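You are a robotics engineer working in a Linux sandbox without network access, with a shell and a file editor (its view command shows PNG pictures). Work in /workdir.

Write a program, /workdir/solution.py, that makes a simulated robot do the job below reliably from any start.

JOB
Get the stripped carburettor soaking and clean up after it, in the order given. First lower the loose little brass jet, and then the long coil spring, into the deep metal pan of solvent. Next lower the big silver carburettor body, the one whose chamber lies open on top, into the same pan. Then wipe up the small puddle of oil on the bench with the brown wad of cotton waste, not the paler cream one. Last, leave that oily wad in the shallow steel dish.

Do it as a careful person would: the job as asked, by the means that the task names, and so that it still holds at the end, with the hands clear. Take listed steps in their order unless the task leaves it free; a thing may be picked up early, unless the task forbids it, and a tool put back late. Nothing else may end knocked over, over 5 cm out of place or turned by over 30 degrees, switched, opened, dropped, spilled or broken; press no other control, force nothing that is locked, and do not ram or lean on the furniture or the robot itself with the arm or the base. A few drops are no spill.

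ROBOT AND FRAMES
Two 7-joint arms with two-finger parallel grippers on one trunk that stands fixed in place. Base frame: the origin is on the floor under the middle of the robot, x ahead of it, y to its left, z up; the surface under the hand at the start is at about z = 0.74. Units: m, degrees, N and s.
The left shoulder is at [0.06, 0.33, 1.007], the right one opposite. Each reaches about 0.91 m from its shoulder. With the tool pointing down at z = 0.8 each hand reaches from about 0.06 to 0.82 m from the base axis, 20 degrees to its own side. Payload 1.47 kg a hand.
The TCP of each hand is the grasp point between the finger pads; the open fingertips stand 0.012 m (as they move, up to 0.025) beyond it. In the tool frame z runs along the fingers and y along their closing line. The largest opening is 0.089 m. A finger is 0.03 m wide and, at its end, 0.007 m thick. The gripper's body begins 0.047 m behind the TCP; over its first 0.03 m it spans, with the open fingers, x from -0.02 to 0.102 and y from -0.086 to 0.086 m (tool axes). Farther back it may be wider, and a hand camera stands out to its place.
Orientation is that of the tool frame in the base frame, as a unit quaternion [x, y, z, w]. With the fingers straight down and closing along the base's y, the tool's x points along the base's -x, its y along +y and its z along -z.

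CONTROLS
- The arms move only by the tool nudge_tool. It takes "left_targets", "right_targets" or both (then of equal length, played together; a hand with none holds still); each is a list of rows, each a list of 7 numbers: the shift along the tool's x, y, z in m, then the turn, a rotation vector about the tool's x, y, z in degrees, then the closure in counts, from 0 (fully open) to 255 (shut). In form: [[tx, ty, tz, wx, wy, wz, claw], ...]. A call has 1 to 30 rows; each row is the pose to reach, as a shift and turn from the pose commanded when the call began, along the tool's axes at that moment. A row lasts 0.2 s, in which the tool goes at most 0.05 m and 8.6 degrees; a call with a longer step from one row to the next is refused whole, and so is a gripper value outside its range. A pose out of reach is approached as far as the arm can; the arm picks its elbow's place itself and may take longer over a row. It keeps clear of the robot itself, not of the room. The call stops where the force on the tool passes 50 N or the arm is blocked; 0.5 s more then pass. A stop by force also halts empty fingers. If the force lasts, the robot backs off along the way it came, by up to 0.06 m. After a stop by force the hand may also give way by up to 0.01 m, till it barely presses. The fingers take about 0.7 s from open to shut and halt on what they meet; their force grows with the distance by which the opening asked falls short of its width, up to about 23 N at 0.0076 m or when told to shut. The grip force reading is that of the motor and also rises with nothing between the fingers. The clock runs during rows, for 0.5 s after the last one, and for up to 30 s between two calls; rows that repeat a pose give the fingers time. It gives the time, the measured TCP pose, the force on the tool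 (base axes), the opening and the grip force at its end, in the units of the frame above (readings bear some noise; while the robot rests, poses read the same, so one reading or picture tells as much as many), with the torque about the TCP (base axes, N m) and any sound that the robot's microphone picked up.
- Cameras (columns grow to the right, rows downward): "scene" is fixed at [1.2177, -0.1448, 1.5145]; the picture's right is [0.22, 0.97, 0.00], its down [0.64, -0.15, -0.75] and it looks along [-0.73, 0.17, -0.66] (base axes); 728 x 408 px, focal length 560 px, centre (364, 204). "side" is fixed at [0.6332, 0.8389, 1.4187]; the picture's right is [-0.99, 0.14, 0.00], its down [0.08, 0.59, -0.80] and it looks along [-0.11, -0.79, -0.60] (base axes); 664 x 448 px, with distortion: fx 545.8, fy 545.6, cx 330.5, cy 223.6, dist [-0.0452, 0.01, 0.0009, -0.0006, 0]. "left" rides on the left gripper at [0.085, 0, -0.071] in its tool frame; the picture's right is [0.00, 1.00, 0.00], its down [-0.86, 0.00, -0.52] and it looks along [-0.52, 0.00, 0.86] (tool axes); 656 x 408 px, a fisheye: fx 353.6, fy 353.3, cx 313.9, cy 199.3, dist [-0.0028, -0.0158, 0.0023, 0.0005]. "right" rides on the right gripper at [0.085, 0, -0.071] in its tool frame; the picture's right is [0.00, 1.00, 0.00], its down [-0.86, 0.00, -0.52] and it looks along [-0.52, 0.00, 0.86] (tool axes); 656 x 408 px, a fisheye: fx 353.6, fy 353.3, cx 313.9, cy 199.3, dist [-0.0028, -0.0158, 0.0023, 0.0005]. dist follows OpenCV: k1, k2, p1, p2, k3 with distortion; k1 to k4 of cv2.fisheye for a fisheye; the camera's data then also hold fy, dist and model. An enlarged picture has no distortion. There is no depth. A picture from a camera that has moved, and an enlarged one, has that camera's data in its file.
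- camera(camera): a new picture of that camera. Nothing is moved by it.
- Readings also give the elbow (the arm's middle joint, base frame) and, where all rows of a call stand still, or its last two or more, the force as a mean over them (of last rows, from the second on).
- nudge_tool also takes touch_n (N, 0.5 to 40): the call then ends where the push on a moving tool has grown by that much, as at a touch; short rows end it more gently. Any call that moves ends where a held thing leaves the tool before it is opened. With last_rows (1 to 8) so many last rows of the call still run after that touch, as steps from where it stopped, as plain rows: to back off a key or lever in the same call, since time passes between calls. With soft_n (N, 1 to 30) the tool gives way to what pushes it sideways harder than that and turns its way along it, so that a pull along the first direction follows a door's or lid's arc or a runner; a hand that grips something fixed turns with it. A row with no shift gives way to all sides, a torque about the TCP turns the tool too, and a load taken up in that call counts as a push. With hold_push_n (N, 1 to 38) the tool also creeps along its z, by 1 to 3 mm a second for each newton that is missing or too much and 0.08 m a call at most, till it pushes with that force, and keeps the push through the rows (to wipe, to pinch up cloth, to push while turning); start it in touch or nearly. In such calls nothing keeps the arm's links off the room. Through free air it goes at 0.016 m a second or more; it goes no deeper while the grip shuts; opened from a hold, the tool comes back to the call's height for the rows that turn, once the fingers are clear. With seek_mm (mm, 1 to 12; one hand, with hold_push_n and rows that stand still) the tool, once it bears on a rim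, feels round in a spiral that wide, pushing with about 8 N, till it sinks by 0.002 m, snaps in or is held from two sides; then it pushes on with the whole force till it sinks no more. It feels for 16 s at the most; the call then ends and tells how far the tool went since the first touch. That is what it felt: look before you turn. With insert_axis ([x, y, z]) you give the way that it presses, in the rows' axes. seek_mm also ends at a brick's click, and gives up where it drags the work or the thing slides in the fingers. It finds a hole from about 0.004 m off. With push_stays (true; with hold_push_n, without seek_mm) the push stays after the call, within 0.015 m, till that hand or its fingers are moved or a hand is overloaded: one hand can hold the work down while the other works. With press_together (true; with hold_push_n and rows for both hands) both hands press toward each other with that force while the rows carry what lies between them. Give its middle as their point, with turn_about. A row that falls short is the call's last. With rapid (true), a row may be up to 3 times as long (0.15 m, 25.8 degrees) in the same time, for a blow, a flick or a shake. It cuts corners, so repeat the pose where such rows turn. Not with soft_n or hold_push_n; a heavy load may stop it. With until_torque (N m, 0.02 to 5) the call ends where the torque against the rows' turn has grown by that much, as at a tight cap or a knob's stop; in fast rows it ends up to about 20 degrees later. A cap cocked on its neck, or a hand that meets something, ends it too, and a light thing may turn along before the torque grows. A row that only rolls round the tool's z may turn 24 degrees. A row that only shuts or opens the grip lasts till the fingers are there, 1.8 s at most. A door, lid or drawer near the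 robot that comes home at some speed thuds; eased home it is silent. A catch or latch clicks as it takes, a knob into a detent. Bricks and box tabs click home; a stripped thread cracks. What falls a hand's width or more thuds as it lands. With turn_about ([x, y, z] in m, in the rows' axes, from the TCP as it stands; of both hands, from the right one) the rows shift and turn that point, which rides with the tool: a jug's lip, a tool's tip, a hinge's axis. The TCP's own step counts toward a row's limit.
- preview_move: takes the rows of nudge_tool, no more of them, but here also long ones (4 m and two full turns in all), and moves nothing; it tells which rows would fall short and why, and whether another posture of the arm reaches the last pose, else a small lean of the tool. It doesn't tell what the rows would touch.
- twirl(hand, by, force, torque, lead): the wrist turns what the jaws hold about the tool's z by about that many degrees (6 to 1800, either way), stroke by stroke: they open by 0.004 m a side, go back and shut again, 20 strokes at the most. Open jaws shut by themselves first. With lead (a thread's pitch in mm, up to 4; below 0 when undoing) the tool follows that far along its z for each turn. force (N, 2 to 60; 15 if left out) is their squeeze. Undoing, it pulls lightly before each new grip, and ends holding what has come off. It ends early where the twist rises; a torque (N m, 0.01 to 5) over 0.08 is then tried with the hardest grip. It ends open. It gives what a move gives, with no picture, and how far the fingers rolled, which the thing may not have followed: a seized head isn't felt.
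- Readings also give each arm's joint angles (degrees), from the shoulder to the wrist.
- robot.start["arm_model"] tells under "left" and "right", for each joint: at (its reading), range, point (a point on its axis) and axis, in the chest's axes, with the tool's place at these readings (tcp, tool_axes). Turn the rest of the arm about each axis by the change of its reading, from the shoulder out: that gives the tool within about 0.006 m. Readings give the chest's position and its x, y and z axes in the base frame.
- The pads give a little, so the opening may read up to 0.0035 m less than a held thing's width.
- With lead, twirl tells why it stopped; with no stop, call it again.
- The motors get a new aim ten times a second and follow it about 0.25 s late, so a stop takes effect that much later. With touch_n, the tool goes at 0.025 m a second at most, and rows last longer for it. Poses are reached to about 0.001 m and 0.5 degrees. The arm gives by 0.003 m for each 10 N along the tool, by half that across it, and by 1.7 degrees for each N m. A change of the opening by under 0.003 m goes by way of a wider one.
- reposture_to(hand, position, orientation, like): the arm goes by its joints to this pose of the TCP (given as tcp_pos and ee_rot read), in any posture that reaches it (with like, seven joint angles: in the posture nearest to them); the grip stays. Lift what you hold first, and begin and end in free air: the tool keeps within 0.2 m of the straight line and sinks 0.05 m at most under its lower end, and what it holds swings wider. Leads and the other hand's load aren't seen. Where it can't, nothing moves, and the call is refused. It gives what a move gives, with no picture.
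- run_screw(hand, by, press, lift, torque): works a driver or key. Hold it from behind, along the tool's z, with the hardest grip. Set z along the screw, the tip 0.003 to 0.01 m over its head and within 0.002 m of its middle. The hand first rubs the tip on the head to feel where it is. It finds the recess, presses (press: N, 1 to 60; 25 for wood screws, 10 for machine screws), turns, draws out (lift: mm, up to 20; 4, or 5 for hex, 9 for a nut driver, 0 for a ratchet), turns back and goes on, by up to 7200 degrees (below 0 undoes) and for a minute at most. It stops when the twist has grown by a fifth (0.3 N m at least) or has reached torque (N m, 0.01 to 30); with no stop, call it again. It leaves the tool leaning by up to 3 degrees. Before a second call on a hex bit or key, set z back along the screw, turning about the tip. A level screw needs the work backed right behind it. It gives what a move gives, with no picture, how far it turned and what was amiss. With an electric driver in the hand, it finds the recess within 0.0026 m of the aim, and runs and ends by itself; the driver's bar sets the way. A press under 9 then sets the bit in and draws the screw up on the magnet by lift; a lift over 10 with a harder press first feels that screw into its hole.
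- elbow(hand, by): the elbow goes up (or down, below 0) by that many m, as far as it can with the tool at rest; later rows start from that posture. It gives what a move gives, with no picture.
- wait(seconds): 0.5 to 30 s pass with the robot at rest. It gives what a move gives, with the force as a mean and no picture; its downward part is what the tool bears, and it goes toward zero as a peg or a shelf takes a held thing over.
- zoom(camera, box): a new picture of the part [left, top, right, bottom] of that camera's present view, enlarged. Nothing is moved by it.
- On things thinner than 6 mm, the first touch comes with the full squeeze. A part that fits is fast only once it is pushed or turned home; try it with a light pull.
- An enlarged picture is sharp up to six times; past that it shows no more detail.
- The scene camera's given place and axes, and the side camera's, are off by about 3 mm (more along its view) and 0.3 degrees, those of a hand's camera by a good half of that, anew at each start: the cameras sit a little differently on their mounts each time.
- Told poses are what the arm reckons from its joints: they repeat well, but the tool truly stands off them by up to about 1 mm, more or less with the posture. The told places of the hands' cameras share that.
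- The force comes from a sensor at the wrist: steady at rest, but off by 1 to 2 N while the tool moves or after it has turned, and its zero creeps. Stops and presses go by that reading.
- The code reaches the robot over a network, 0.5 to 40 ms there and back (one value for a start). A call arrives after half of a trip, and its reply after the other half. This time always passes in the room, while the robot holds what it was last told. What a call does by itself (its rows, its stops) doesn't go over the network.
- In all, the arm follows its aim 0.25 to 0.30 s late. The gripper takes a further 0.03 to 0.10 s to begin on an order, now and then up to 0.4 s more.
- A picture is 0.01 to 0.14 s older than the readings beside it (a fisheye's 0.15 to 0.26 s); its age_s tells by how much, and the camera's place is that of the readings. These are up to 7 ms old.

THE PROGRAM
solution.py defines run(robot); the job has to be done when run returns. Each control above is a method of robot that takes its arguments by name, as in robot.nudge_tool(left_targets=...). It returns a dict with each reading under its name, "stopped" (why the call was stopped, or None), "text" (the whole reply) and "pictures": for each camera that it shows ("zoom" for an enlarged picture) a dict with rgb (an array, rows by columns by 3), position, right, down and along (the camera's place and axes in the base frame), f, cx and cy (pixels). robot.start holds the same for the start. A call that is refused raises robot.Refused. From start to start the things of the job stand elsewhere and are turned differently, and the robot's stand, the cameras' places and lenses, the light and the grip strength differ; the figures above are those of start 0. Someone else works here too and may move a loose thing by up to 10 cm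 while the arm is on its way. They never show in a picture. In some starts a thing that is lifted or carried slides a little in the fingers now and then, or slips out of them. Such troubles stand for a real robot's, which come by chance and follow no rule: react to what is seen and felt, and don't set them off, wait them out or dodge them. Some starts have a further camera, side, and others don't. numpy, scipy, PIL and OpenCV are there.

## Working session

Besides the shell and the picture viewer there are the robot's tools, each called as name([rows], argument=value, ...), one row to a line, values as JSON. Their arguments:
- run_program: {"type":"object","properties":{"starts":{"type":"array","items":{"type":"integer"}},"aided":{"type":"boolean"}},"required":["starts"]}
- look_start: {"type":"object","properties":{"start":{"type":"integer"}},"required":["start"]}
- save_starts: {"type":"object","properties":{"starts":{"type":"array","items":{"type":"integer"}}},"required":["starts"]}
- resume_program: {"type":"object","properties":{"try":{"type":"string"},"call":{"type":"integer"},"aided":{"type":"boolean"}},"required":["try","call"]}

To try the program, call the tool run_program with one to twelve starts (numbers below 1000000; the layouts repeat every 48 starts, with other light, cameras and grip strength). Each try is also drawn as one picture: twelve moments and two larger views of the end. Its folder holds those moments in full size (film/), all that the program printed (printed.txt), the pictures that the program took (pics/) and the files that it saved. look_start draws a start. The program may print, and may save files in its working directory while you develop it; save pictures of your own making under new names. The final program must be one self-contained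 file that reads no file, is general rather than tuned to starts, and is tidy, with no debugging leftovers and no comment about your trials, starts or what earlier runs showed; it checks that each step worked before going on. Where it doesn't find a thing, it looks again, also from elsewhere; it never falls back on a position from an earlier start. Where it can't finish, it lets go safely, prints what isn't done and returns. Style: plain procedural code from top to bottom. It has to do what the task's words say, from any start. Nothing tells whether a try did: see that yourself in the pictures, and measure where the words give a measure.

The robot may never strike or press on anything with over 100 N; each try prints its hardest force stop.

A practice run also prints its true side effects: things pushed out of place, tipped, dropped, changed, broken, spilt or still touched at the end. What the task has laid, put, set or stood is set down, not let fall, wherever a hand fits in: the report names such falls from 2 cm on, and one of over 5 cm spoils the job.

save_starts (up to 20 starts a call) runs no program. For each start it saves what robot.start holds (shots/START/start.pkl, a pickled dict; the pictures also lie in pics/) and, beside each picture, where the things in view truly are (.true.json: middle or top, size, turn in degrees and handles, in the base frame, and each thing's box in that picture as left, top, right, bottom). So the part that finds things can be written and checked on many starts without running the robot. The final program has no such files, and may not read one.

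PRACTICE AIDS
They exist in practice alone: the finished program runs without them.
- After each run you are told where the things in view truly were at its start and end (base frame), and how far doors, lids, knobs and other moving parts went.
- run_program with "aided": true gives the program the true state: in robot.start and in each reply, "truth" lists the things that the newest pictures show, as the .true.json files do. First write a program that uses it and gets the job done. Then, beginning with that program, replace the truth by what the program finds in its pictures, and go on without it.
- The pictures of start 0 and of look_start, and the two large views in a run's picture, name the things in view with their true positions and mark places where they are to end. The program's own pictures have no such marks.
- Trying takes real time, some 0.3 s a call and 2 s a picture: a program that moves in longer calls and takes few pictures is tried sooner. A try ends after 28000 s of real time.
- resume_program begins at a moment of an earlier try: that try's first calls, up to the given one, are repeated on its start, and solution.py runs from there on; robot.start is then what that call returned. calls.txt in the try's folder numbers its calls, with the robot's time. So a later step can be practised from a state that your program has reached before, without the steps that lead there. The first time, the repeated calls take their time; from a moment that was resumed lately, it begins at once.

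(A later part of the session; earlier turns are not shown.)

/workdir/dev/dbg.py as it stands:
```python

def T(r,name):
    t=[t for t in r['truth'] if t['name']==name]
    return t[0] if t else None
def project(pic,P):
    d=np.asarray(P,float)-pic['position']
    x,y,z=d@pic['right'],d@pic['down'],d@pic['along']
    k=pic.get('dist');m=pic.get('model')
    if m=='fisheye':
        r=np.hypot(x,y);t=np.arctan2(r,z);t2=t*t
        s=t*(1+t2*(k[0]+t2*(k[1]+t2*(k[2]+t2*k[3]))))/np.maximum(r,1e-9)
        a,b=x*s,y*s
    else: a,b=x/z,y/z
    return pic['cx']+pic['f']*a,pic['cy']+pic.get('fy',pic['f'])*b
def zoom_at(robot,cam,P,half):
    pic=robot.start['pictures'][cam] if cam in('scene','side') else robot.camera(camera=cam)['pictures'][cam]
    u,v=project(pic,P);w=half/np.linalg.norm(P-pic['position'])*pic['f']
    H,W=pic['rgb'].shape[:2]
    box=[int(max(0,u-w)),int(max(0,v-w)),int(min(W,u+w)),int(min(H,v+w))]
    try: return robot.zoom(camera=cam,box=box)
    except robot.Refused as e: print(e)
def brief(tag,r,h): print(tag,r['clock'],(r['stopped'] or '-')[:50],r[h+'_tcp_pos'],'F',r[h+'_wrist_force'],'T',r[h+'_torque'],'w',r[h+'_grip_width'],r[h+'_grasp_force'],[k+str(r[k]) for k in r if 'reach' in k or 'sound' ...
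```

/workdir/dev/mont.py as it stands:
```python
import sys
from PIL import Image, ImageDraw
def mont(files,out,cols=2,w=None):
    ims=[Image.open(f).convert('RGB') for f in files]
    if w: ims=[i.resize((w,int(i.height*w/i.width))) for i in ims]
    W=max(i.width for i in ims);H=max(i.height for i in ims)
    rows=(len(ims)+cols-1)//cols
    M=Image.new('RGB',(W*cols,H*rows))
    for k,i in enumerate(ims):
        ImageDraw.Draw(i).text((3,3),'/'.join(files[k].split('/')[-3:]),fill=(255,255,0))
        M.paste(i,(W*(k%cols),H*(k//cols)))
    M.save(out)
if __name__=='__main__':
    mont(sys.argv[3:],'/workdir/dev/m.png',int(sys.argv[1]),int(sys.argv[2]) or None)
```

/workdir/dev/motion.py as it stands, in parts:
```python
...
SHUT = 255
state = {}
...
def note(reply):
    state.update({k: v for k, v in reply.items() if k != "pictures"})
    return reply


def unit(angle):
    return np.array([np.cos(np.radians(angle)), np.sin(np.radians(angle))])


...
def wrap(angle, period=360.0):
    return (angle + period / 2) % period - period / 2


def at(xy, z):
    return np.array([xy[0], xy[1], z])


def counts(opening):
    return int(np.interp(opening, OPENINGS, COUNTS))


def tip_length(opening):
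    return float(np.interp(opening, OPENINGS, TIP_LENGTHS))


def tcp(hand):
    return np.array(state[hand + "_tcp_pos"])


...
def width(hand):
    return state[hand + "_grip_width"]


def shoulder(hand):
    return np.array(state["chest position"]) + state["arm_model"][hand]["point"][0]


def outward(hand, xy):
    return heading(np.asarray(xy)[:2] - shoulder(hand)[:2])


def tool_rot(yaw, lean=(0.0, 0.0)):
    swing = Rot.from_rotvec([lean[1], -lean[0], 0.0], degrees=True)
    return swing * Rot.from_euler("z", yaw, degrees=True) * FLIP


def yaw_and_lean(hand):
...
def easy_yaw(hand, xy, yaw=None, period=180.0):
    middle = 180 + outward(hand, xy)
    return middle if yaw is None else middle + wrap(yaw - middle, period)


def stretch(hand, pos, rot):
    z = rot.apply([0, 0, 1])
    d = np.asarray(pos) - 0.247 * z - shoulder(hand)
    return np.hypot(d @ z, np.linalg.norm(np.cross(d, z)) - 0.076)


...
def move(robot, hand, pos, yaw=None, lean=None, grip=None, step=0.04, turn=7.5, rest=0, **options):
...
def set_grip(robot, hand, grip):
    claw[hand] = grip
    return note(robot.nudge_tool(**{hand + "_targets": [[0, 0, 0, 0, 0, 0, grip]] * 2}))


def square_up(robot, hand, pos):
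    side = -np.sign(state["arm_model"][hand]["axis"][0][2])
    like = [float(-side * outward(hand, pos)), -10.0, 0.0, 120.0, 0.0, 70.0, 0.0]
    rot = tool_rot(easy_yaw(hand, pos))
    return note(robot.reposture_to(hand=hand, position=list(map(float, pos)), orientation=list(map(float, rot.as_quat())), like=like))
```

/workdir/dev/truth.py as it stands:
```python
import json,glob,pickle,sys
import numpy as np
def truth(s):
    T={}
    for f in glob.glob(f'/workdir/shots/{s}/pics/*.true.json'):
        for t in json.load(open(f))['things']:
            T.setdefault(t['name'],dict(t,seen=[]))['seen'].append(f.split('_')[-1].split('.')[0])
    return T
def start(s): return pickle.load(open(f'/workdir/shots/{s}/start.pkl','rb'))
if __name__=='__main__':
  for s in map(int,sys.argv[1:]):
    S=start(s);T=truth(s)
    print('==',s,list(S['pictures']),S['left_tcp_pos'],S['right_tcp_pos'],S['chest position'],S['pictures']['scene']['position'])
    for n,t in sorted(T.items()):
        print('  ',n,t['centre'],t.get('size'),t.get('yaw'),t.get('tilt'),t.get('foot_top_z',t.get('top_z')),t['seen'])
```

```bash
cd /workdir && cat > dev/data1.py <<'EOF'
import json
def look_pose(hand,xy,height):
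    yaw=easy_yaw(hand,xy);lean=unit(outward(hand,xy))*31
    return at(xy,height)-tool_rot(yaw,lean).apply([0.085,0,-0.071]),yaw,lean
def run(robot):
    st=note(robot.start);log=[]
    known={t['name']:t for t in st['truth']}
    def snap(tag,cam,box=None):
        r=robot.camera(camera=cam) if box is None else robot.zoom(camera=cam,box=box)
        for t in r.get('truth',[]): known[t['name']]=t
        log.append(dict(tag=tag,truth=r.get('truth',[]),w=state.get(cam+'_grip_width'),known=dict(known)))
        json.dump(log,open('log.json','w'))
    def mv(h,*a,**k):
        r=move(robot,h,*a,**k)
        ex=[x+str(r[x]) for x in r if 'reach' in x]
        if ex or (r['stopped'] and 'touch_n' not in k): print('  !!',r['clock'],r['stopped'],ex,r[h+'_tcp_pos'])
        return r
    square_up(robot,'right',[0.35,-0.40,1.05]); square_up(robot,'left',[0.35,0.45,1.05])
    for h,pts in(('right',[(0.36,-0.22),(0.68,-0.2)]),('left',[(0.33,0.2),(0.55,0.22),(0.77,0.22)])):
        for p in pts:
            mv(h,*look_pose(h,p,1.15),rest=1);snap('survey',h)
        if h=='right':
            for name in('oily cotton waste','steel parts dish'):
                c=known[name]['centre'];mv(h,*look_pose(h,c[:2],1.02),rest=1);snap(name,h)
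            c=np.array(known['main jet']['centre'])+[0.13,-0.02,0];mv(h,*look_pose(h,c[:2],1.02),rest=1);snap('puddle',h)
            mv(h,[0.3,-0.45,1.05],easy_yaw(h,[0.3,-0.45]),(0,0))
    h='left';name='stripped carburettor'
    def cross(tag):
        c=np.array(known[name]['centre'])
        p,yaw,lean=look_pose(h,c[:2],1.02);a=outward(h,c)
        while stretch(h,p+at(unit(a)*0.03,0),tool_rot(yaw,lean))>0.635: p=p-at(unit(a)*0.01,0)
        for d in((0,0),(0.03,0),(0,0.04),(-0.04,0),(0,-0.04)):
            mv(h,p+at(unit(a)*d[0]+unit(a+90)*d[1],0),yaw,lean,rest=1);snap(tag,h)
            if d==(0,0): zoom_at(robot,h,c+[0,0,0.02],0.08);log.extend([dict(tag='skip'),dict(tag=tag+' zoom',known=dict(known))])
    cross('upright')
    t=known[name];c=np.array(t['centre']);cy=t['yaw'];c=at(c[:2]-0.0058*unit(cy),0)
    g=carb_grip(h,c,cy)
    if g is None: print('no grip');return
    _,way,lean=g
    L=unit(cy+way)*lean;yaw=easy_yaw(h,c,cy+way+180,360 if lean>10 else 180);R=tool_rot(yaw,L)
    s=np.interp(lean,[0,15,45],[0,0.003,0.0105])
    xy=c[:2]+unit(cy+way)*s+(unit(cy)*np.interp(lean,[0,45],[0,0.006]) if way in(0,180) else 0)
    def pos(z,w): return at(xy,z+0.015*np.sin(np.radians(lean)))-R.apply([0,0,tip_length(w)])
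    hov=pos(0.87,0.072)-at(unit(outward(h,c))*0.03*(lean>0),0)
    mv(h,at(hov,0.92),yaw,L,grip=counts(0.072),rest=1);snap('carb hover',h)
    mv(h,pos(0.835,0.072),rest=1);snap('carb near',h)
    mv(h,pos(0.82,0.072));mv(h,pos(0.803,0.072),step=0.002,touch_n=1.5)
    mv(h,tcp(h)+[0,0,0.001]-R.apply([0,0,0.0035]))
    set_grip(robot,h,SHUT)
    back=-unit(outward(h,c))*0.02*(lean>0)
    y0,l0=yaw_and_lean(h)
    mv(h,tcp(h)+at(back,0.075),y0,l0+unit(outward(h,c)+cy*7)*8,step=0.02)
    set_grip(robot,h,0);robot.wait(seconds=2)
    mv(h,at(tcp(h),0.97));snap('after',h);snap('after','scene')
    print(g,known[name])
    cross('tumbled')
def carb_grip(h,c,cy):
    best=None
    for way in (0,180,-90,90):
        for lean in range(0,56,5):
            if way==90 and lean>25: continue
            L=unit(cy+way)*lean
            if stretch(h,at(c,0.845)-tool_rot(0,L).apply([0,0,0.022]),tool_rot(0,L))<0.642:
                cost=lean+(3 if way in(0,180) else 0)
                if best is None or cost<best[0]: best=(cost,way,lean)
                break
    return best
EOF
cat dev/motion.py dev/dbg.py dev/data1.py > solution.py
```

```text
(no output)
```

run_program(starts=[8,9,10,11,12,13], aided=true)

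```text
start 8: the program ran to its end; ended at 54 s after 57 calls; force stops 0; side effects: carburettor was dropped, not set down; picture: runs/013_start8/film.png
truly, at the start (base frame, m): main jet middle [0.396, -0.01, 0.743], turned -90.0 degrees; wash pan middle [0.551, 0.275, 0.791], turned 179.0 degrees; slide spring middle [0.268, 0.064, 0.748], turned -79.0 degrees; stripped carburettor middle [0.716, 0.165, 0.785], turned 83.0 degrees; oily cotton waste middle [0.717, -0.084, 0.756]; steel parts dish middle [0.358, -0.152, 0.761], turned 64.0 degrees
truly, at the end (base frame, m): main jet middle [0.396, -0.01, 0.743], turned -90.0 degrees; wash pan middle [0.551, 0.275, 0.791], turned 179.0 degrees; slide spring middle [0.268, 0.064, 0.748], turned -79.0 degrees; stripped carburettor middle [0.449, 0.059, 0.788], turned 107.0 degrees; oily cotton waste middle [0.717, -0.084, 0.756]; steel parts dish middle [0.358, -0.152, 0.761], turned 64.0 degrees; pilot jet middle [0.483, 0.071, 0.801], turned 107.0 degrees; idle screw middle [0.474, 0.109, 0.797], turned to 182.4 degrees (shut 0.0, open 540.0); throttle lever middle [0.447, 0.099, 0.775], turned to -0.0 degrees (shut 0.0, open 75.0); choke knob middle [0.463, 0.082, 0.75], slid to -0.0 (shut 0.0, open 0.013); big screwdriver middle [0.657, -0.311, 0.753], turned 33.0 degrees
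truly, parts that move: choke knob slides from 0 (shut) to 13 (open) mm: 0 at the start, 0 to 0 on the way, -0 at the end; throttle lever turns from 0 (shut) to 75 (open) degrees: -0 at the start, -0 to -0 on the way, -0 at the end; idle screw turns from 0 (shut) to 540 (open) degrees: 180 at the start, 180 to 182.4 on the way, 182.4 at the end
  !! 47.0 None ['left hand out of reach, approached as far as the arm canrow 1 (row 1: the arm is stretched; short by 0.017 m and 0.0 degrees)'] [0.7151, 0.1592, 0.9216]
(0, -90, 0) {'name': 'stripped carburettor', 'centre': [0.449, 0.059, 0.788], 'size': [0.102, 0.088, 0.091], 'yaw': 107.0, 'tilt': 76, 'foot_top_z': [0.715, 0.862]}

start 9: the program ran to its end; ended at 60 s after 57 calls; force stops 0; side effects: none; picture: runs/013_start9/film.png
truly, at the start (base frame, m): main jet middle [0.346, -0.06, 0.743], turned -90.0 degrees; wash pan middle [0.603, 0.304, 0.791], turned 32.0 degrees; slide spring middle [0.465, 0.051, 0.748], turned -4.0 degrees; stripped carburettor middle [0.606, 0.081, 0.785], turned 134.0 degrees; oily cotton waste middle [0.667, -0.134, 0.756]; steel parts dish middle [0.31, -0.188, 0.761], turned 175.0 degrees; idle screw middle [0.597, 0.125, 0.819], turned to 180.0 degrees (shut 0.0, open 540.0); throttle lever middle [0.613, 0.122, 0.787], turned to -0.0 degrees (shut 0.0, open 75.0); choke knob middle [0.643, 0.108, 0.793], slid to 0.0 (shut 0.0, open 0.013)
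truly, at the end (base frame, m): main jet middle [0.341, -0.062, 0.743], turned -93.0 degrees; wash pan middle [0.603, 0.304, 0.791], turned 32.0 degrees; slide spring middle [0.465, 0.051, 0.748], turned -4.0 degrees; stripped carburettor middle [0.412, -0.093, 0.788], turned 133.0 degrees; oily cotton waste middle [0.667, -0.134, 0.756]; steel parts dish middle [0.31, -0.188, 0.761], turned 175.0 degrees; idle screw middle [0.414, -0.037, 0.797], turned to 180.0 degrees (shut 0.0, open 540.0); pilot jet middle [0.438, -0.068, 0.801], turned 133.0 degrees; throttle lever middle [0.394, -0.058, 0.775], turned to -0.0 degrees (shut 0.0, open 75.0); choke knob middle [0.415, -0.067, 0.75], slid to -0.0 (shut 0.0, open 0.013); big screwdriver middle [0.607, -0.361, 0.753], turned 33.0 degrees
truly, parts that move: idle screw turns from 0 (shut) to 540 (open) degrees: 180 at the start, 180 to 180 on the way, 180 at the end; throttle lever turns from 0 (shut) to 75 (open) degrees: -0 at the start, -0 to -0 on the way, -0 at the end; choke knob slides from 0 (shut) to 13 (open) mm: 0 at the start, 0 to 0 on the way, -0 at the end
  !! 17.7 None ['right hand out of reach, approached as far as the arm canrow 9 (row 9: joint 2, 4 at its end (1 is at the shoulder); short by 0.005 m and 0.0 degrees)'] [0.2835, -0.2069, 0.9147]
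(0, -90, 0) {'name': 'stripped carburettor', 'centre': [0.412, -0.093, 0.788], 'size': [0.102, 0.088, 0.091], 'yaw': 133.0, 'tilt': 76, 'foot_top_z': [0.715, 0.862]}

start 10: the program ran to its end; ended at 57 s after 57 calls; force stops 0; side effects: carburettor was dropped, not set down; picture: runs/013_start10/film.png
truly, at the start (base frame, m): main jet middle [0.396, -0.06, 0.743], turned -90.0 degrees; wash pan middle [0.692, 0.325, 0.791], turned -92.0 degrees; slide spring middle [0.379, 0.018, 0.748], turned 50.0 degrees; stripped carburettor middle [0.687, 0.078, 0.785], turned 105.0 degrees; oily cotton waste middle [0.717, -0.134, 0.756]; steel parts dish middle [0.324, -0.419, 0.761], turned 171.0 degrees
truly, at the end (base frame, m): main jet middle [0.396, -0.06, 0.743], turned -90.0 degrees; wash pan middle [0.692, 0.325, 0.791], turned -92.0 degrees; slide spring middle [0.379, 0.018, 0.748], turned 50.0 degrees; stripped carburettor middle [0.958, 0.009, 0.782], turned 71.0 degrees; oily cotton waste middle [0.717, -0.134, 0.756]; steel parts dish middle [0.324, -0.419, 0.761], turned 171.0 degrees; choke knob middle [0.952, 0.008, 0.828], slid to -0.0 (shut 0.0, open 0.013); pilot jet middle [0.925, 0.028, 0.784], turned 71.0 degrees; idle screw middle [0.94, 0.057, 0.805], turned to 180.0 degrees (shut 0.0, open 540.0); throttle lever middle [0.967, 0.035, 0.813], turned to -0.0 degrees (shut 0.0, open 75.0); plunger nut middle [0.879, -0.063, 0.746], turned -126.0 degrees; bowl screw middle [0.906, -0.02, 0.743], turned -19.0 degrees; bowl screw middle [0.861, -0.087, 0.743], turned 73.0 degrees; bowl screw middle [0.91, -0.044, 0.743], turned -70.0 degrees; twin float middle [0.905, -0.1, 0.749], turned -68.0 degrees; printed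 wrapper middle [0.944, -0.036, 0.74], its own corners [[0.79, -0.008, 0.746], [0.91, -0.189, 0.74], [1.097, -0.065, 0.744], [0.977, 0.116, 0.747]], 100% lying open
truly, parts that move: choke knob slides from 0 (shut) to 13 (open) mm: 0 at the start, 0 to 0 on the way, -0 at the end; idle screw turns from 0 (shut) to 540 (open) degrees: 180 at the start, 180 to 180 on the way, 180 at the end; throttle lever turns from 0 (shut) to 75 (open) degrees: -0 at the start, -0 to -0 on the way, -0 at the end
  !! 16.8 None ['right hand out of reach, approached as far as the arm canrow 12 (row 12: joint 2, 4 at its end (1 is at the shoulder); short by 0.016 m and 1.0 degrees)'] [0.3027, -0.3987, 0.9156]
(0, -90, 0) {'name': 'stripped carburettor', 'centre': [0.958, 0.009, 0.782], 'size': [0.102, 0.088, 0.091], 'yaw': 71.0, 'tilt': 87, 'foot_top_z': [0.732, 0.832]}

start 11: the program ran to its end; ended at 35 s after 31 calls; force stops 0; side effects: none; picture: runs/013_start11/film.png
truly, at the start (base frame, m): main jet middle [0.396, -0.06, 0.743], turned -90.0 degrees; wash pan middle [0.575, 0.175, 0.791], turned 13.0 degrees; slide spring middle [0.366, 0.077, 0.748], turned 151.0 degrees; stripped carburettor middle [0.89, 0.196, 0.785], turned -61.0 degrees; oily cotton waste middle [0.717, -0.134, 0.756]; steel parts dish middle [0.416, -0.456, 0.761], turned 165.0 degrees
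truly, at the end (base frame, m): main jet middle [0.396, -0.06, 0.743], turned -90.0 degrees; wash pan middle [0.575, 0.175, 0.791], turned 13.0 degrees; slide spring middle [0.366, 0.077, 0.748], turned 151.0 degrees; stripped carburettor middle [0.89, 0.196, 0.785], turned -61.0 degrees; oily cotton waste middle [0.717, -0.134, 0.756]; steel parts dish middle [0.416, -0.456, 0.761], turned 165.0 degrees; idle screw middle [0.887, 0.151, 0.819], turned to 180.0 degrees (shut 0.0, open 540.0); pilot jet middle [0.894, 0.19, 0.823], turned -61.0 degrees; choke knob middle [0.847, 0.18, 0.793], slid to 0.0 (shut 0.0, open 0.013); throttle lever middle [0.873, 0.158, 0.787], turned to -0.0 degrees (shut 0.0, open 75.0); bowl screw middle [0.904, -0.021, 0.743], turned -19.0 degrees; bowl screw middle [0.909, -0.045, 0.743], turned -69.0 degrees; plunger nut middle [0.878, -0.064, 0.746], turned -125.0 degrees; printed wrapper middle [0.942, -0.037, 0.74], its own corners [[0.788, -0.011, 0.746], [0.911, -0.191, 0.74], [1.096, -0.063, 0.744], [0.973, 0.116, 0.747]], 100% lying open; throttle slide middle [1.022, 0.012, 0.758], turned -108.0 degrees; bowl screw middle [0.86, -0.089, 0.743], turned 72.0 degrees
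truly, parts that move: choke knob slides from 0 (shut) to 13 (open) mm: 0 at the start, 0 to 0 on the way, 0 at the end; idle screw turns from 0 (shut) to 540 (open) degrees: 180 at the start, 180 to 180 on the way, 180 at the end; throttle lever turns from 0 (shut) to 75 (open) degrees: -0 at the start, -0 to -0 on the way, -0 at the end
no grip

start 12: the program ran to its end; ended at 56 s after 57 calls; force stops 0; side effects: carburettor was dropped, not set down; picture: runs/013_start12/film.png
truly, at the start (base frame, m): main jet middle [0.396, -0.01, 0.743], turned -90.0 degrees; wash pan middle [0.605, 0.33, 0.791], turned -31.0 degrees; slide spring middle [0.405, 0.229, 0.748], turned -131.0 degrees; stripped carburettor middle [0.701, 0.114, 0.785], turned -117.0 degrees; oily cotton waste middle [0.717, -0.084, 0.756]; steel parts dish middle [0.35, -0.242, 0.761], turned -135.0 degrees; idle screw middle [0.663, 0.091, 0.819], turned to 180.0 degrees (shut 0.0, open 540.0); throttle lever middle [0.66, 0.107, 0.787], turned to -0.0 degrees (shut 0.0, open 75.0); choke knob middle [0.663, 0.14, 0.793], slid to 0.0 (shut 0.0, open 0.013)
truly, at the end (base frame, m): main jet middle [0.396, -0.01, 0.743], turned -90.0 degrees; wash pan middle [0.605, 0.33, 0.791], turned -31.0 degrees; slide spring middle [0.405, 0.229, 0.748], turned -131.0 degrees; stripped carburettor middle [0.509, 0.017, 0.788], turned 25.0 degrees; oily cotton waste middle [0.717, -0.084, 0.756]; steel parts dish middle [0.35, -0.242, 0.761], turned -135.0 degrees; pilot jet middle [0.525, -0.016, 0.801], turned 25.0 degrees; idle screw middle [0.561, -0.002, 0.797], turned to 178.3 degrees (shut 0.0, open 540.0); throttle lever middle [0.547, 0.024, 0.775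], turned to -0.0 degrees (shut 0.0, open 75.0); choke knob middle [0.533, 0.006, 0.75], slid to -0.0 (shut 0.0, open 0.013); big screwdriver middle [0.657, -0.311, 0.753], turned 33.0 degrees; bowl screw middle [0.86, -0.039, 0.743], turned 72.0 degrees
truly, parts that move: idle screw turns from 0 (shut) to 540 (open) degrees: 180 at the start, 178.3 to 180 on the way, 178.3 at the end; throttle lever turns from 0 (shut) to 75 (open) degrees: -0 at the start, -0 to -0 on the way, -0 at the end; choke knob slides from 0 (shut) to 13 (open) mm: 0 at the start, 0 to 0 on the way, -0 at the end
(0, -90, 0) {'name': 'stripped carburettor', 'centre': [0.509, 0.017, 0.788], 'size': [0.102, 0.088, 0.091], 'yaw': 25.0, 'tilt': 76, 'foot_top_z': [0.715, 0.862]}

start 13: the program ran to its end; ended at 57 s after 57 calls; force stops 0; side effects: none; picture: runs/013_start13/film.png
truly, at the start (base frame, m): main jet middle [0.346, -0.01, 0.743], turned -90.0 degrees; wash pan middle [0.496, 0.292, 0.791], turned 3.0 degrees; slide spring middle [0.326, 0.268, 0.748], turned -8.0 degrees; stripped carburettor middle [0.692, 0.307, 0.785], turned 70.0 degrees; oily cotton waste middle [0.667, -0.084, 0.756]; steel parts dish middle [0.37, -0.326, 0.761], turned 168.0 degrees
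truly, at the end (base frame, m): main jet middle [0.346, -0.01, 0.743], turned -90.0 degrees; wash pan middle [0.496, 0.292, 0.791], turned 3.0 degrees; slide spring middle [0.326, 0.268, 0.748], turned -8.0 degrees; stripped carburettor middle [0.713, 0.423, 0.79], turned -173.0 degrees; oily cotton waste middle [0.667, -0.084, 0.756]; steel parts dish middle [0.37, -0.326, 0.761], turned 168.0 degrees; choke knob middle [0.759, 0.43, 0.795], slid to 0.0 (shut 0.0, open 0.013); pilot jet middle [0.714, 0.461, 0.783], turned -173.0 degrees; throttle lever middle [0.745, 0.423, 0.765], turned to -0.0 degrees (shut 0.0, open 75.0); idle screw middle [0.737, 0.456, 0.752], turned to 179.0 degrees (shut 0.0, open 540.0); sweet wrapper middle [0.533, 0.609, 0.74], its own corners [[0.511, 0.606, 0.74], [0.549, 0.595, 0.74], [0.555, 0.612, 0.74], [0.517, 0.624, 0.74]], 100% lying open; pebble middle [0.512, 0.597, 0.742], turned -40.0 degrees; big screwdriver middle [0.607, -0.311, 0.753], turned 33.0 degrees; bowl screw middle [0.854, 0.029, 0.743], turned -19.0 degrees; bowl screw middle [0.859, 0.005, 0.743], turned -69.0 degrees
truly, parts that move: idle screw turns from 0 (shut) to 540 (open) degrees: 180 at the start, 179 to 180 on the way, 179 at the end; choke knob slides from 0 (shut) to 13 (open) mm: 0 at the start, 0 to 0 on the way, 0 at the end; throttle lever turns from 0 (shut) to 75 (open) degrees: -0 at the start, -0 to -0 on the way, -0 at the end
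  !! 45.2 stopped in row 4 (left hand): the held thing left the tool; the commanded pose is now the measured one [] [0.691, 0.3012, 0.9073]
(0, -90, 0) {'name': 'stripped carburettor', 'centre': [0.713, 0.423, 0.79], 'size': [0.102, 0.088, 0.091], 'yaw': -173.0, 'tilt': 90, 'foot_top_z': [0.738, 0.843]}
```

```bash
cd /workdir && cat > dev/exp4.py <<'EOF'
def run(robot):
    st=note(robot.start);h='left';name='stripped carburettor'
    square_up(robot,'right',[0.35,-0.40,1.05]); square_up(robot,'left',[0.5,0.2,1.0])
    def carb(cam=h):
        t=T(robot.camera(camera=cam),name);return t
    t=T(st,name);c=np.array(t['centre']);cy=t['yaw'];Rc=Rot.from_euler('z',cy,degrees=True)
    w=0.072
    yaw=easy_yaw(h,c,cy);R=tool_rot(yaw)
    def pos(z): return at(c+Rc.apply([0.008,0,0]),z+tip_length(w))
    move(robot,h,pos(0.88),yaw,(0,0),grip=counts(w));move(robot,h,pos(0.822))
    r=move(robot,h,pos(0.79),step=0.002,touch_n=1.5);print('tips z',round(tcp(h)[2]-tip_length(w),4))
    move(robot,h,tcp(h)+[0,0,0.0045]);set_grip(robot,h,SHUT);p0=tcp(h)
    for dz in (0.015,0.125):
        r=move(robot,h,p0+[0,0,dz],step=0.015);t=carb()
        print(dz,r['stopped'],width(h),state['left_wrist_force'],state['left_torque'],tcp(h)-p0,t and (np.round(Rc.inv().apply(t['centre']-c),3),t['tilt']))
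        if r['stopped']:break
    robot.wait(seconds=2)
EOF
cat dev/motion.py dev/dbg.py dev/exp4.py > solution.py; python3 dev/mont.py 3 0 runs/013_start8/pics/0{30,32}_*.png runs/013_start12/pics/0{30,32}_*.png 2>/dev/null; ls runs/013_start8/pics/*.png | tr '\n' ' '
```

```text
runs/013_start8/pics/000_left.png runs/013_start8/pics/000_right.png runs/013_start8/pics/000_scene.png runs/013_start8/pics/000_side.png runs/013_start8/pics/005_right.png runs/013_start8/pics/007_right.png runs/013_start8/pics/010_right.png runs/013_start8/pics/012_right.png runs/013_start8/pics/014_right.png runs/013_start8/pics/018_left.png runs/013_start8/pics/020_left.png runs/013_start8/pics/023_left.png runs/013_start8/pics/025_left.png runs/013_start8/pics/026_left.png runs/013_start8/pics/027_zoom.png runs/013_start8/pics/029_left.png runs/013_start8/pics/031_left.png runs/013_start8/pics/033_left.png runs/013_start8/pics/036_left.png runs/013_start8/pics/038_left.png runs/013_start8/pics/040_left.png runs/013_start8/pics/051_left.png runs/013_start8/pics/052_scene.png runs/013_start8/pics/054_left.png runs/013_start8/pics/055_left.png runs/013_start8/pics/056_zoom.png runs/013_start8/pics/058_left.png runs/013_start8/pics/060_left.png runs/013_start8/pics/063_left.png runs/013_start8/pics/065_left.png 
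```

run_program(starts=[9,13], aided=true)

```text
start 9: the program ran to its end; ended at 20 s after 12 calls; force stops 0; side effects: carburettor is still touched; picture: runs/014_start9/film.png
truly, at the start (base frame, m): main jet middle [0.346, -0.06, 0.743], turned -90.0 degrees; wash pan middle [0.603, 0.304, 0.791], turned 32.0 degrees; slide spring middle [0.465, 0.051, 0.748], turned -4.0 degrees; stripped carburettor middle [0.606, 0.081, 0.785], turned 134.0 degrees; oily cotton waste middle [0.667, -0.134, 0.756]; steel parts dish middle [0.31, -0.188, 0.761], turned 175.0 degrees; idle screw middle [0.597, 0.125, 0.819], turned to 180.0 degrees (shut 0.0, open 540.0); throttle lever middle [0.613, 0.122, 0.787], turned to -0.0 degrees (shut 0.0, open 75.0); choke knob middle [0.643, 0.108, 0.793], slid to 0.0 (shut 0.0, open 0.013)
truly, at the end (base frame, m): main jet middle [0.346, -0.06, 0.743], turned -90.0 degrees; wash pan middle [0.603, 0.304, 0.791], turned 32.0 degrees; slide spring middle [0.465, 0.051, 0.748], turned -4.0 degrees; stripped carburettor middle [0.595, 0.093, 0.902], turned 134.0 degrees; oily cotton waste middle [0.667, -0.134, 0.756]; steel parts dish middle [0.31, -0.188, 0.761], turned 175.0 degrees; pilot jet middle [0.606, 0.082, 0.937], turned 134.0 degrees; idle screw middle [0.604, 0.118, 0.952], turned to 180.0 degrees (shut 0.0, open 540.0); throttle lever middle [0.605, 0.13, 0.918], turned to -0.0 degrees (shut 0.0, open 75.0); choke knob middle [0.634, 0.118, 0.905], slid to 0.0 (shut 0.0, open 0.013); plunger nut middle [0.828, -0.064, 0.746], turned -125.0 degrees; bowl screw middle [0.81, -0.089, 0.743], turned 72.0 degrees; bowl screw middle [0.854, -0.021, 0.743], turned -19.0 degrees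; bowl screw middle [0.859, -0.045, 0.743], turned -69.0 degrees; big screwdriver middle [0.607, -0.361, 0.753], turned 33.0 degrees; twin float middle [0.854, -0.101, 0.749], turned -67.0 degrees
truly, parts that move: idle screw turns from 0 (shut) to 540 (open) degrees: 180 at the start, 180 to 180 on the way, 180 at the end; throttle lever turns from 0 (shut) to 75 (open) degrees: -0 at the start, -0 to -0 on the way, -0 at the end; choke knob slides from 0 (shut) to 13 (open) mm: 0 at the start, 0 to 0 on the way, 0 at the end
tips z 0.804
0.015 None 0.0592 [0.1, -0.1, -4.4] [-0.02, -0.03, 0.01] [-0.0003  0.0002  0.0146] (array([0.007, 0.   , 0.01 ]), 16)
0.125 None 0.0592 [0.1, 0.0, -5.0] [-0.01, -0.02, 0.0] [-1.000e-04 -2.000e-04  1.253e-01] (array([ 0.016, -0.   ,  0.117]), 35)

start 13: the program ran to its end; ended at 21 s after 12 calls; force stops 0; side effects: none; picture: runs/014_start13/film.png
truly, at the start (base frame, m): main jet middle [0.346, -0.01, 0.743], turned -90.0 degrees; wash pan middle [0.496, 0.292, 0.791], turned 3.0 degrees; slide spring middle [0.326, 0.268, 0.748], turned -8.0 degrees; stripped carburettor middle [0.692, 0.307, 0.785], turned 70.0 degrees; oily cotton waste middle [0.667, -0.084, 0.756]; steel parts dish middle [0.37, -0.326, 0.761], turned 168.0 degrees
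truly, at the end (base frame, m): main jet middle [0.346, -0.01, 0.743], turned -90.0 degrees; wash pan middle [0.496, 0.292, 0.791], turned 3.0 degrees; slide spring middle [0.326, 0.268, 0.748], turned -8.0 degrees; stripped carburettor middle [0.631, 0.202, 0.785], turned -133.0 degrees; oily cotton waste middle [0.667, -0.084, 0.756]; steel parts dish middle [0.37, -0.326, 0.761], turned 168.0 degrees; choke knob middle [0.664, 0.176, 0.763], slid to 0.0 (shut 0.0, open 0.013); throttle lever middle [0.636, 0.162, 0.777], turned to -0.0 degrees (shut 0.0, open 75.0); pilot jet middle [0.615, 0.201, 0.75], turned -133.0 degrees; idle screw middle [0.612, 0.162, 0.751], turned to 180.7 degrees (shut 0.0, open 540.0); big screwdriver middle [0.607, -0.311, 0.753], turned 33.0 degrees; bowl screw middle [0.854, 0.029, 0.743], turned -19.0 degrees; pebble middle [0.512, 0.597, 0.742], turned -40.0 degrees; sweet wrapper middle [0.533, 0.609, 0.74], its own corners [[0.511, 0.606, 0.74], [0.549, 0.595, 0.74], [0.555, 0.612, 0.74], [0.517, 0.624, 0.74]], 100% lying open; bowl screw middle [0.859, 0.005, 0.743], turned -69.0 degrees; plunger nut middle [0.828, -0.014, 0.746], turned -125.0 degrees
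truly, parts that move: idle screw turns from 0 (shut) to 540 (open) degrees: 180 at the start, 180 to 180.7 on the way, 180.7 at the end; choke knob slides from 0 (shut) to 13 (open) mm: 0 at the start, 0 to 0 on the way, 0 at the end; throttle lever turns from 0 (shut) to 75 (open) degrees: -0 at the start, -0 to -0 on the way, -0 at the end
tips z 0.8049
0.015 None 0.0593 [-0.3, 0.0, -4.5] [-0.01, -0.02, 0.0] [-1.00e-04 -4.00e-04  1.43e-02] (array([0.007, 0.001, 0.01 ]), 16)
0.125 stopped in row 8 (left hand): the held thing left the tool; the commanded pose is now the measured one 0.0 [0.2, 0.4, -0.7] [-0.05, 0.04, 0.02] [-0.0005  0.0003  0.097 ] (array([-0.12 ,  0.021,  0.   ]), 161)
```

```bash
cd /workdir && cat > dev/exp4.py <<'EOF'
def run(robot):
    st=note(robot.start);h='left';name='stripped carburettor'
    square_up(robot,'right',[0.35,-0.40,1.05]); square_up(robot,'left',[0.5,0.2,1.0])
    def carb(cam=h):
        t=T(robot.camera(camera=cam),name);return t
    t=T(st,name);c=np.array(t['centre']);cy=t['yaw'];Rc=Rot.from_euler('z',cy,degrees=True)
    w=0.072
    way=0 if np.cos(np.radians(cy-outward(h,c)))>0 else 180
    lean=LEAN
    L=unit(cy+way)*lean;yaw=easy_yaw(h,c,cy+way+180,360);R=tool_rot(yaw,L)
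    cx=CX
    def pos(z): return at(c+Rc.apply([cx,0,0]),z)+R.apply([0.015,0,0])*(1 if R.apply([1,0,0])[2]>0 else -1)-R.apply([0,0,tip_length(0.055)])
    print(way,stretch(h,pos(0.92),R))
    move(robot,h,pos(0.87),yaw,L,grip=counts(w));move(robot,h,pos(0.822))
    r=move(robot,h,pos(0.79),step=0.002,touch_n=1.5);print('corner z',round(0.79+tcp(h)[2]-pos(0.79)[2],4))
    move(robot,h,tcp(h)+[0,0,0.001]-R.apply([0,0,0.0035]));set_grip(robot,h,SHUT);p0=tcp(h)
    for dz in (0.015,0.125):
        r=move(robot,h,p0+[0,0,dz],step=0.015);t=carb()
        print(dz,r['stopped'],width(h),state['left_wrist_force'],state['left_torque'],tcp(h)-p0,t and (np.round(Rc.inv().apply(t['centre']-c),3),t['tilt']))
        if r['stopped']:break
    robot.wait(seconds=2)
EOF
(echo "LEAN=40;CX=0.001"; cat dev/motion.py dev/dbg.py dev/exp4.py) > solution.py; grep -h -A8 "^grip" runs/008_start7/printed.txt | cut -c1-220; cat runs/011_start6/printed.txt | cut -c1-220 | tail -12
```

```text
grip (35, -90, 35)
  !! 77.1 stopped in row 6 (left hand): the force on the tool changed by as much as was asked; the commanded pose now lies on the row's line, as far along as the tool got ["stopped in row 6 (left hand)the force on the to
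  low corner 0.81
    shut 80.3 rel [-0.025 -0.004  0.046] z 0.786 0 w 0.0567 20.7 Fz 2.1
    lift 81.7 rel [-0.024 -0.004  0.046] z 0.801 0 w 0.0567 20.9 Fz -3.8
  !! 83.9 stopped in row 6 (left hand): the held thing left the tool; the commanded pose is now the measured one ['stopped in row 6 (left hand)the held thing left the tool; the commanded pose is now the measured one'] [0
    lift 83.9 rel [-0.217 -0.053  0.067] z 0.786 149 w 0.0 16.6 Fz 0.0
  MOVED stripped carburettor 86.3 [0.892, 0.249, 0.785] [0.706, 0.234, 0.785] 113.0 104.0 tcp [0.8593 0.2447 0.9703]
  carb dropped {'name': 'stripped carburettor', 'centre': [0.706, 0.234, 0.785], 'size': [0.102, 0.088, 0.091], 'yaw': 104.0, 'tilt': 157, 'foot_top_z': [0.72, 0.851]}
  low corner 0.8117
1 None [ 0.     0.004 -0.052] 0 0.0572 27.7
2 stopped in row 3 (left hand): the held thing left the tool; the commanded pose is now the measured one [ 0.009 -0.005 -0.078] 0 0.0 22.7
```

run_program(starts=[9,13,61,109], aided=true)

```text
start 9: the program ran to its end; ended at 22 s after 12 calls; force stops 0; side effects: carburettor is still touched; picture: runs/015_start9/film.png
truly, at the start (base frame, m): main jet middle [0.346, -0.06, 0.743], turned -90.0 degrees; wash pan middle [0.603, 0.304, 0.791], turned 32.0 degrees; slide spring middle [0.465, 0.051, 0.748], turned -4.0 degrees; stripped carburettor middle [0.606, 0.081, 0.785], turned 134.0 degrees; oily cotton waste middle [0.667, -0.134, 0.756]; steel parts dish middle [0.31, -0.188, 0.761], turned 175.0 degrees; idle screw middle [0.597, 0.125, 0.819], turned to 180.0 degrees (shut 0.0, open 540.0); throttle lever middle [0.613, 0.122, 0.787], turned to -0.0 degrees (shut 0.0, open 75.0); choke knob middle [0.643, 0.108, 0.793], slid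 to 0.0 (shut 0.0, open 0.013)
truly, at the end (base frame, m): main jet middle [0.346, -0.06, 0.743], turned -90.0 degrees; wash pan middle [0.603, 0.304, 0.791], turned 32.0 degrees; slide spring middle [0.465, 0.051, 0.748], turned -4.0 degrees; stripped carburettor middle [0.607, 0.08, 0.91], turned 134.0 degrees; oily cotton waste middle [0.667, -0.134, 0.756]; steel parts dish middle [0.31, -0.188, 0.761], turned 175.0 degrees; pilot jet middle [0.602, 0.085, 0.948], turned 134.0 degrees; idle screw middle [0.598, 0.124, 0.944], turned to 180.0 degrees (shut 0.0, open 540.0); throttle lever middle [0.614, 0.121, 0.912], turned to -0.0 degrees (shut 0.0, open 75.0); choke knob middle [0.644, 0.108, 0.918], slid to 0.0 (shut 0.0, open 0.013); plunger nut middle [0.828, -0.064, 0.746], turned -125.0 degrees; bowl screw middle [0.81, -0.089, 0.743], turned 72.0 degrees; bowl screw middle [0.854, -0.021, 0.743], turned -19.0 degrees; bowl screw middle [0.859, -0.045, 0.743], turned -69.0 degrees; big screwdriver middle [0.607, -0.361, 0.753], turned 33.0 degrees; twin float middle [0.854, -0.101, 0.749], turned -67.0 degrees
truly, parts that move: idle screw turns from 0 (shut) to 540 (open) degrees: 180 at the start, 180 to 180 on the way, 180 at the end; throttle lever turns from 0 (shut) to 75 (open) degrees: -0 at the start, -0 to -0 on the way, -0 at the end; choke knob slides from 0 (shut) to 13 (open) mm: 0 at the start, 0 to 0 on the way, 0 at the end
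180 0.39998713117759405
corner z 0.7979
0.015 None 0.0552 [0.1, 0.2, -4.7] [0.0, 0.02, -0.01] [-0.0005  0.0018  0.0151] (array([ 0.001, -0.002,  0.016]), 0)
0.125 None 0.0552 [-0.2, 0.0, -5.1] [0.01, -0.02, 0.01] [ 1.000e-04 -8.000e-04  1.245e-01] (array([-0.001, -0.001,  0.125]), 0)

start 13: the program ran to its end; ended at 23 s after 12 calls; force stops 0; side effects: carburettor is still touched; picture: runs/015_start13/film.png
truly, at the start (base frame, m): main jet middle [0.346, -0.01, 0.743], turned -90.0 degrees; wash pan middle [0.496, 0.292, 0.791], turned 3.0 degrees; slide spring middle [0.326, 0.268, 0.748], turned -8.0 degrees; stripped carburettor middle [0.692, 0.307, 0.785], turned 70.0 degrees; oily cotton waste middle [0.667, -0.084, 0.756]; steel parts dish middle [0.37, -0.326, 0.761], turned 168.0 degrees
truly, at the end (base frame, m): main jet middle [0.346, -0.01, 0.743], turned -90.0 degrees; wash pan middle [0.496, 0.292, 0.791], turned 3.0 degrees; slide spring middle [0.326, 0.268, 0.748], turned -8.0 degrees; stripped carburettor middle [0.693, 0.307, 0.911], turned 70.0 degrees; oily cotton waste middle [0.667, -0.084, 0.756]; steel parts dish middle [0.37, -0.326, 0.761], turned 168.0 degrees; pilot jet middle [0.695, 0.314, 0.948], turned 70.0 degrees; idle screw middle [0.728, 0.335, 0.945], turned to 180.0 degrees (shut 0.0, open 540.0); choke knob middle [0.734, 0.286, 0.919], slid to 0.0 (shut 0.0, open 0.013); throttle lever middle [0.732, 0.319, 0.912], turned to -0.0 degrees (shut 0.0, open 75.0); big screwdriver middle [0.607, -0.311, 0.753], turned 33.0 degrees; bowl screw middle [0.854, 0.029, 0.743], turned -19.0 degrees; bowl screw middle [0.859, 0.005, 0.743], turned -69.0 degrees; pebble middle [0.512,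 0.597, 0.742], turned -40.0 degrees; plunger nut middle [0.828, -0.014, 0.746], turned -125.0 degrees; sweet wrapper middle [0.533, 0.609, 0.74], its own corners [[0.511, 0.606, 0.74], [0.549, 0.595, 0.74], [0.555, 0.612, 0.74], [0.517, 0.624, 0.74]], 100% lying open
truly, parts that move: idle screw turns from 0 (shut) to 540 (open) degrees: 180 at the start, 180 to 180 on the way, 180 at the end; choke knob slides from 0 (shut) to 13 (open) mm: 0 at the start, 0 to 0 on the way, 0 at the end; throttle lever turns from 0 (shut) to 75 (open) degrees: -0 at the start, -0 to -0 on the way, -0 at the end
0 0.5410958053862069
corner z 0.7985
0.015 None 0.0551 [0.5, -0.4, -4.6] [0.02, 0.04, 0.03] [-0.0007 -0.0002  0.0146] (array([-0.001,  0.001,  0.015]), 0)
0.125 None 0.0551 [0.6, 0.3, -4.8] [-0.04, 0.06, 0.04] [0.0009 0.0007 0.1254] (array([ 0.   , -0.001,  0.126]), 0)

start 61: the program ran to its end; ended at 23 s after 12 calls; force stops 0; side effects: carburettor is still touched; picture: runs/015_start61/film.png
truly, at the start (base frame, m): main jet middle [0.346, -0.01, 0.743], turned -90.0 degrees; wash pan middle [0.496, 0.292, 0.791], turned 3.0 degrees; slide spring middle [0.326, 0.268, 0.748], turned -7.0 degrees; stripped carburettor middle [0.692, 0.307, 0.785], turned 70.0 degrees; oily cotton waste middle [0.667, -0.084, 0.756]; steel parts dish middle [0.37, -0.326, 0.761], turned 168.0 degrees
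truly, at the end (base frame, m): main jet middle [0.346, -0.01, 0.743], turned -90.0 degrees; wash pan middle [0.496, 0.292, 0.791], turned 3.0 degrees; slide spring middle [0.326, 0.268, 0.748], turned -7.0 degrees; stripped carburettor middle [0.692, 0.307, 0.911], turned 70.0 degrees; oily cotton waste middle [0.667, -0.084, 0.756]; steel parts dish middle [0.37, -0.326, 0.761], turned 168.0 degrees; pilot jet middle [0.695, 0.314, 0.949], turned 70.0 degrees; idle screw middle [0.727, 0.334, 0.945], turned to 180.0 degrees (shut 0.0, open 540.0); choke knob middle [0.733, 0.286, 0.919], slid to 0.0 (shut 0.0, open 0.013); throttle lever middle [0.732, 0.319, 0.912], turned to -0.0 degrees (shut 0.0, open 75.0); big screwdriver middle [0.607, -0.311, 0.753], turned 33.0 degrees; plunger nut middle [0.828, -0.014, 0.746], turned -125.0 degrees; pebble middle [0.512, 0.597, 0.742], turned -40.0 degrees; sweet wrapper middle [0.533, 0.609, 0.74], its own corners [[0.511, 0.606, 0.74], [0.549, 0.595, 0.74], [0.555, 0.612, 0.74], [0.516, 0.624, 0.74]], 100% lying open; printed wrapper middle [0.892, 0.013, 0.74], its own corners [[0.738, 0.039, 0.746], [0.861, -0.14, 0.74], [1.046, -0.013, 0.744], [0.923, 0.166, 0.747]], 100% lying open; throttle slide middle [0.972, 0.062, 0.758], turned -108.0 degrees
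truly, parts that move: idle screw turns from 0 (shut) to 540 (open) degrees: 180 at the start, 180 to 180 on the way, 180 at the end; choke knob slides from 0 (shut) to 13 (open) mm: 0 at the start, 0 to 0 on the way, 0 at the end; throttle lever turns from 0 (shut) to 75 (open) degrees: -0 at the start, -0 to -0 on the way, -0 at the end
0 0.5409249378868819
corner z 0.8013
0.015 None 0.0551 [0.2, 0.1, -4.8] [-0.03, 0.01, 0.02] [-0.0008  0.0003  0.0135] (array([-0.   ,  0.001,  0.014]), 0)
0.125 None 0.0551 [-0.2, 0.0, -5.5] [0.04, -0.03, -0.01] [ 0.0004 -0.0007  0.1248] (array([0.   , 0.   , 0.125]), 0)

start 109: the program ran to its end; ended at 23 s after 12 calls; force stops 0; side effects: carburettor is still touched; picture: runs/015_start109/film.png
truly, at the start (base frame, m): main jet middle [0.346, -0.01, 0.743], turned -90.0 degrees; wash pan middle [0.496, 0.292, 0.791], turned 3.0 degrees; slide spring middle [0.326, 0.268, 0.748], turned -8.0 degrees; stripped carburettor middle [0.692, 0.307, 0.785], turned 70.0 degrees; oily cotton waste middle [0.667, -0.084, 0.756]; steel parts dish middle [0.37, -0.326, 0.761], turned 168.0 degrees; idle screw middle [0.728, 0.334, 0.819], turned to 180.0 degrees (shut 0.0, open 540.0); big screwdriver middle [0.607, -0.311, 0.753], turned 33.0 degrees
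truly, at the end (base frame, m): main jet middle [0.346, -0.01, 0.743], turned -90.0 degrees; wash pan middle [0.496, 0.292, 0.791], turned 3.0 degrees; slide spring middle [0.326, 0.268, 0.748], turned -8.0 degrees; stripped carburettor middle [0.692, 0.307, 0.91], turned 71.0 degrees; oily cotton waste middle [0.667, -0.084, 0.756]; steel parts dish middle [0.37, -0.326, 0.761], turned 168.0 degrees; pilot jet middle [0.694, 0.314, 0.948], turned 71.0 degrees; idle screw middle [0.727, 0.335, 0.944], turned to 180.0 degrees (shut 0.0, open 540.0); choke knob middle [0.733, 0.286, 0.918], slid to 0.0 (shut 0.0, open 0.013); throttle lever middle [0.731, 0.32, 0.912], turned to -0.0 degrees (shut 0.0, open 75.0); big screwdriver middle [0.607, -0.311, 0.753], turned 33.0 degrees; bowl screw middle [0.854, 0.029, 0.743], turned -19.0 degrees; bowl screw middle [0.859, 0.005, 0.743], turned -69.0 degrees; pebble middle [0.512, 0.597, 0.742], turned -40.0 degrees; plunger nut middle [0.828, -0.014, 0.746], turned -125.0 degrees; sweet wrapper middle [0.533, 0.609, 0.74], its own corners [[0.511, 0.606, 0.74], [0.549, 0.595, 0.74], [0.555, 0.612, 0.74], [0.517, 0.624, 0.74]], 100% lying open
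truly, parts that move: idle screw turns from 0 (shut) to 540 (open) degrees: 180 at the start, 180 to 180 on the way, 180 at the end; choke knob slides from 0 (shut) to 13 (open) mm: 0 at the start, 0 to 0 on the way, 0 at the end; throttle lever turns from 0 (shut) to 75 (open) degrees: -0 at the start, -0 to -0 on the way, -0 at the end
0 0.5410736365308779
corner z 0.799
0.015 None 0.0551 [0.1, 0.3, -4.3] [-0.07, 0.0, -0.01] [ 2.00e-04 -1.00e-04  1.45e-02] (array([-0.001, -0.   ,  0.015]), 0)
0.125 None 0.0551 [-0.1, 0.6, -5.1] [-0.04, -0.03, -0.02] [0.0004 0.0003 0.1251] (array([0.   , 0.   , 0.125]), 0)
```

```bash
cd /workdir && cat > dev/reach.py <<'EOF'
import sys;sys.path.insert(0,'dev')
exec(open('dev/motion.py').read())
from truth import *
for s in range(20):
    note(start(s));T=truth(s)
    if 'stripped carburettor' not in T: print(s,'unseen');continue
    t=T['stripped carburettor'];c=np.array(t['centre']);cy=t['yaw'];pan=T.get('wash pan',{}).get('centre')
    out=[]
    for h in('left','right'):
      for lean in (25,40,50):
        way=0 if np.cos(np.radians(cy-outward(h,c)))>0 else 180
        R=tool_rot(0,unit(cy+way)*lean)
        out.append(round(float(stretch(h,at(c,0.812)-R.apply([0,0,0.022]),R)),2))
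    print(s,c[:2],'r',round(np.linalg.norm((c-shoulder('left'))[:2]),3),'rel yaw',round(wrap(cy-outward('left',c))),out,'pan',pan and pan[:2],pan and round(np.linalg.norm((c-pan)[:2]),3))
EOF
python3 dev/reach.py
```

```text
0 [0.77  0.259] r 0.714 rel yaw -56 [0.58, 0.56, 0.55, 0.83, 0.83, 0.83] pan [0.545, 0.303] 0.229
1 [0.532 0.123] r 0.515 rel yaw 77 [0.43, 0.43, 0.43, 0.47, 0.43, 0.41] pan [0.609, 0.39] 0.278
2 [0.69  0.181] r 0.647 rel yaw 106 [0.55, 0.55, 0.55, 0.68, 0.65, 0.64] pan [0.503, 0.485] 0.357
3 [0.618 0.047] r 0.626 rel yaw 142 [0.47, 0.43, 0.42, 0.59, 0.59, 0.6] pan [0.746, 0.246] 0.237
4 [0.551 0.065] r 0.558 rel yaw 159 [0.38, 0.34, 0.32, 0.56, 0.57, 0.58] pan [0.536, 0.296] 0.231
5 [0.849 0.247] r 0.793 rel yaw 76 [0.7, 0.69, 0.69, 0.81, 0.77, 0.75] pan [0.575, 0.2] 0.278
6 [0.852 0.294] r 0.793 rel yaw 91 [0.73, 0.73, 0.74, 0.87, 0.84, 0.82] pan [0.581, 0.242] 0.276
7 [0.892 0.249] r 0.836 rel yaw 119 [0.71, 0.69, 0.69, 0.92, 0.92, 0.92] pan [0.677, 0.377] 0.25
8 [0.716 0.165] r 0.676 rel yaw 97 [0.6, 0.6, 0.61, 0.67, 0.64, 0.63] pan [0.551, 0.275] 0.198
9 [0.606 0.081] r 0.6 rel yaw 159 [0.43, 0.38, 0.36, 0.6, 0.61, 0.61] pan [0.603, 0.304] 0.223
10 [0.687 0.078] r 0.676 rel yaw 127 [0.54, 0.51, 0.5, 0.65, 0.64, 0.64] pan [0.692, 0.325] 0.247
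11 [0.89  0.196] r 0.841 rel yaw -52 [0.7, 0.67, 0.66, 0.91, 0.91, 0.92] pan [0.575, 0.175] 0.316
12 [0.701 0.114] r 0.676 rel yaw -98 [0.6, 0.6, 0.6, 0.61, 0.57, 0.55] pan [0.605, 0.33] 0.236
13 [0.692 0.307] r 0.633 rel yaw 72 [0.53, 0.53, 0.53, 0.73, 0.68, 0.66] pan [0.496, 0.292] 0.197
14 [0.726 0.293] r 0.667 rel yaw -117 [0.55, 0.53, 0.53, 0.73, 0.69, 0.67] pan [0.516, 0.463] 0.27
15 [0.614 0.092] r 0.603 rel yaw 105 [0.51, 0.51, 0.51, 0.55, 0.52, 0.5] pan [0.566, 0.34] 0.253
16 [0.725 0.05 ] r 0.721 rel yaw 30 [0.55, 0.51, 0.49, 0.59, 0.55, 0.53] pan [0.658, 0.305] 0.264
17 [0.661 0.149] r 0.628 rel yaw -129 [0.49, 0.46, 0.45, 0.59, 0.54, 0.52] pan [0.583, 0.412] 0.274
18 [0.803 0.172] r 0.76 rel yaw 106 [0.66, 0.66, 0.65, 0.77, 0.75, 0.74] pan [0.562, 0.255] 0.255
19 [0.916 0.221] r 0.863 rel yaw -167 [0.68, 0.64, 0.62, 0.85, 0.8, 0.78] pan [0.698, 0.163] 0.226
```

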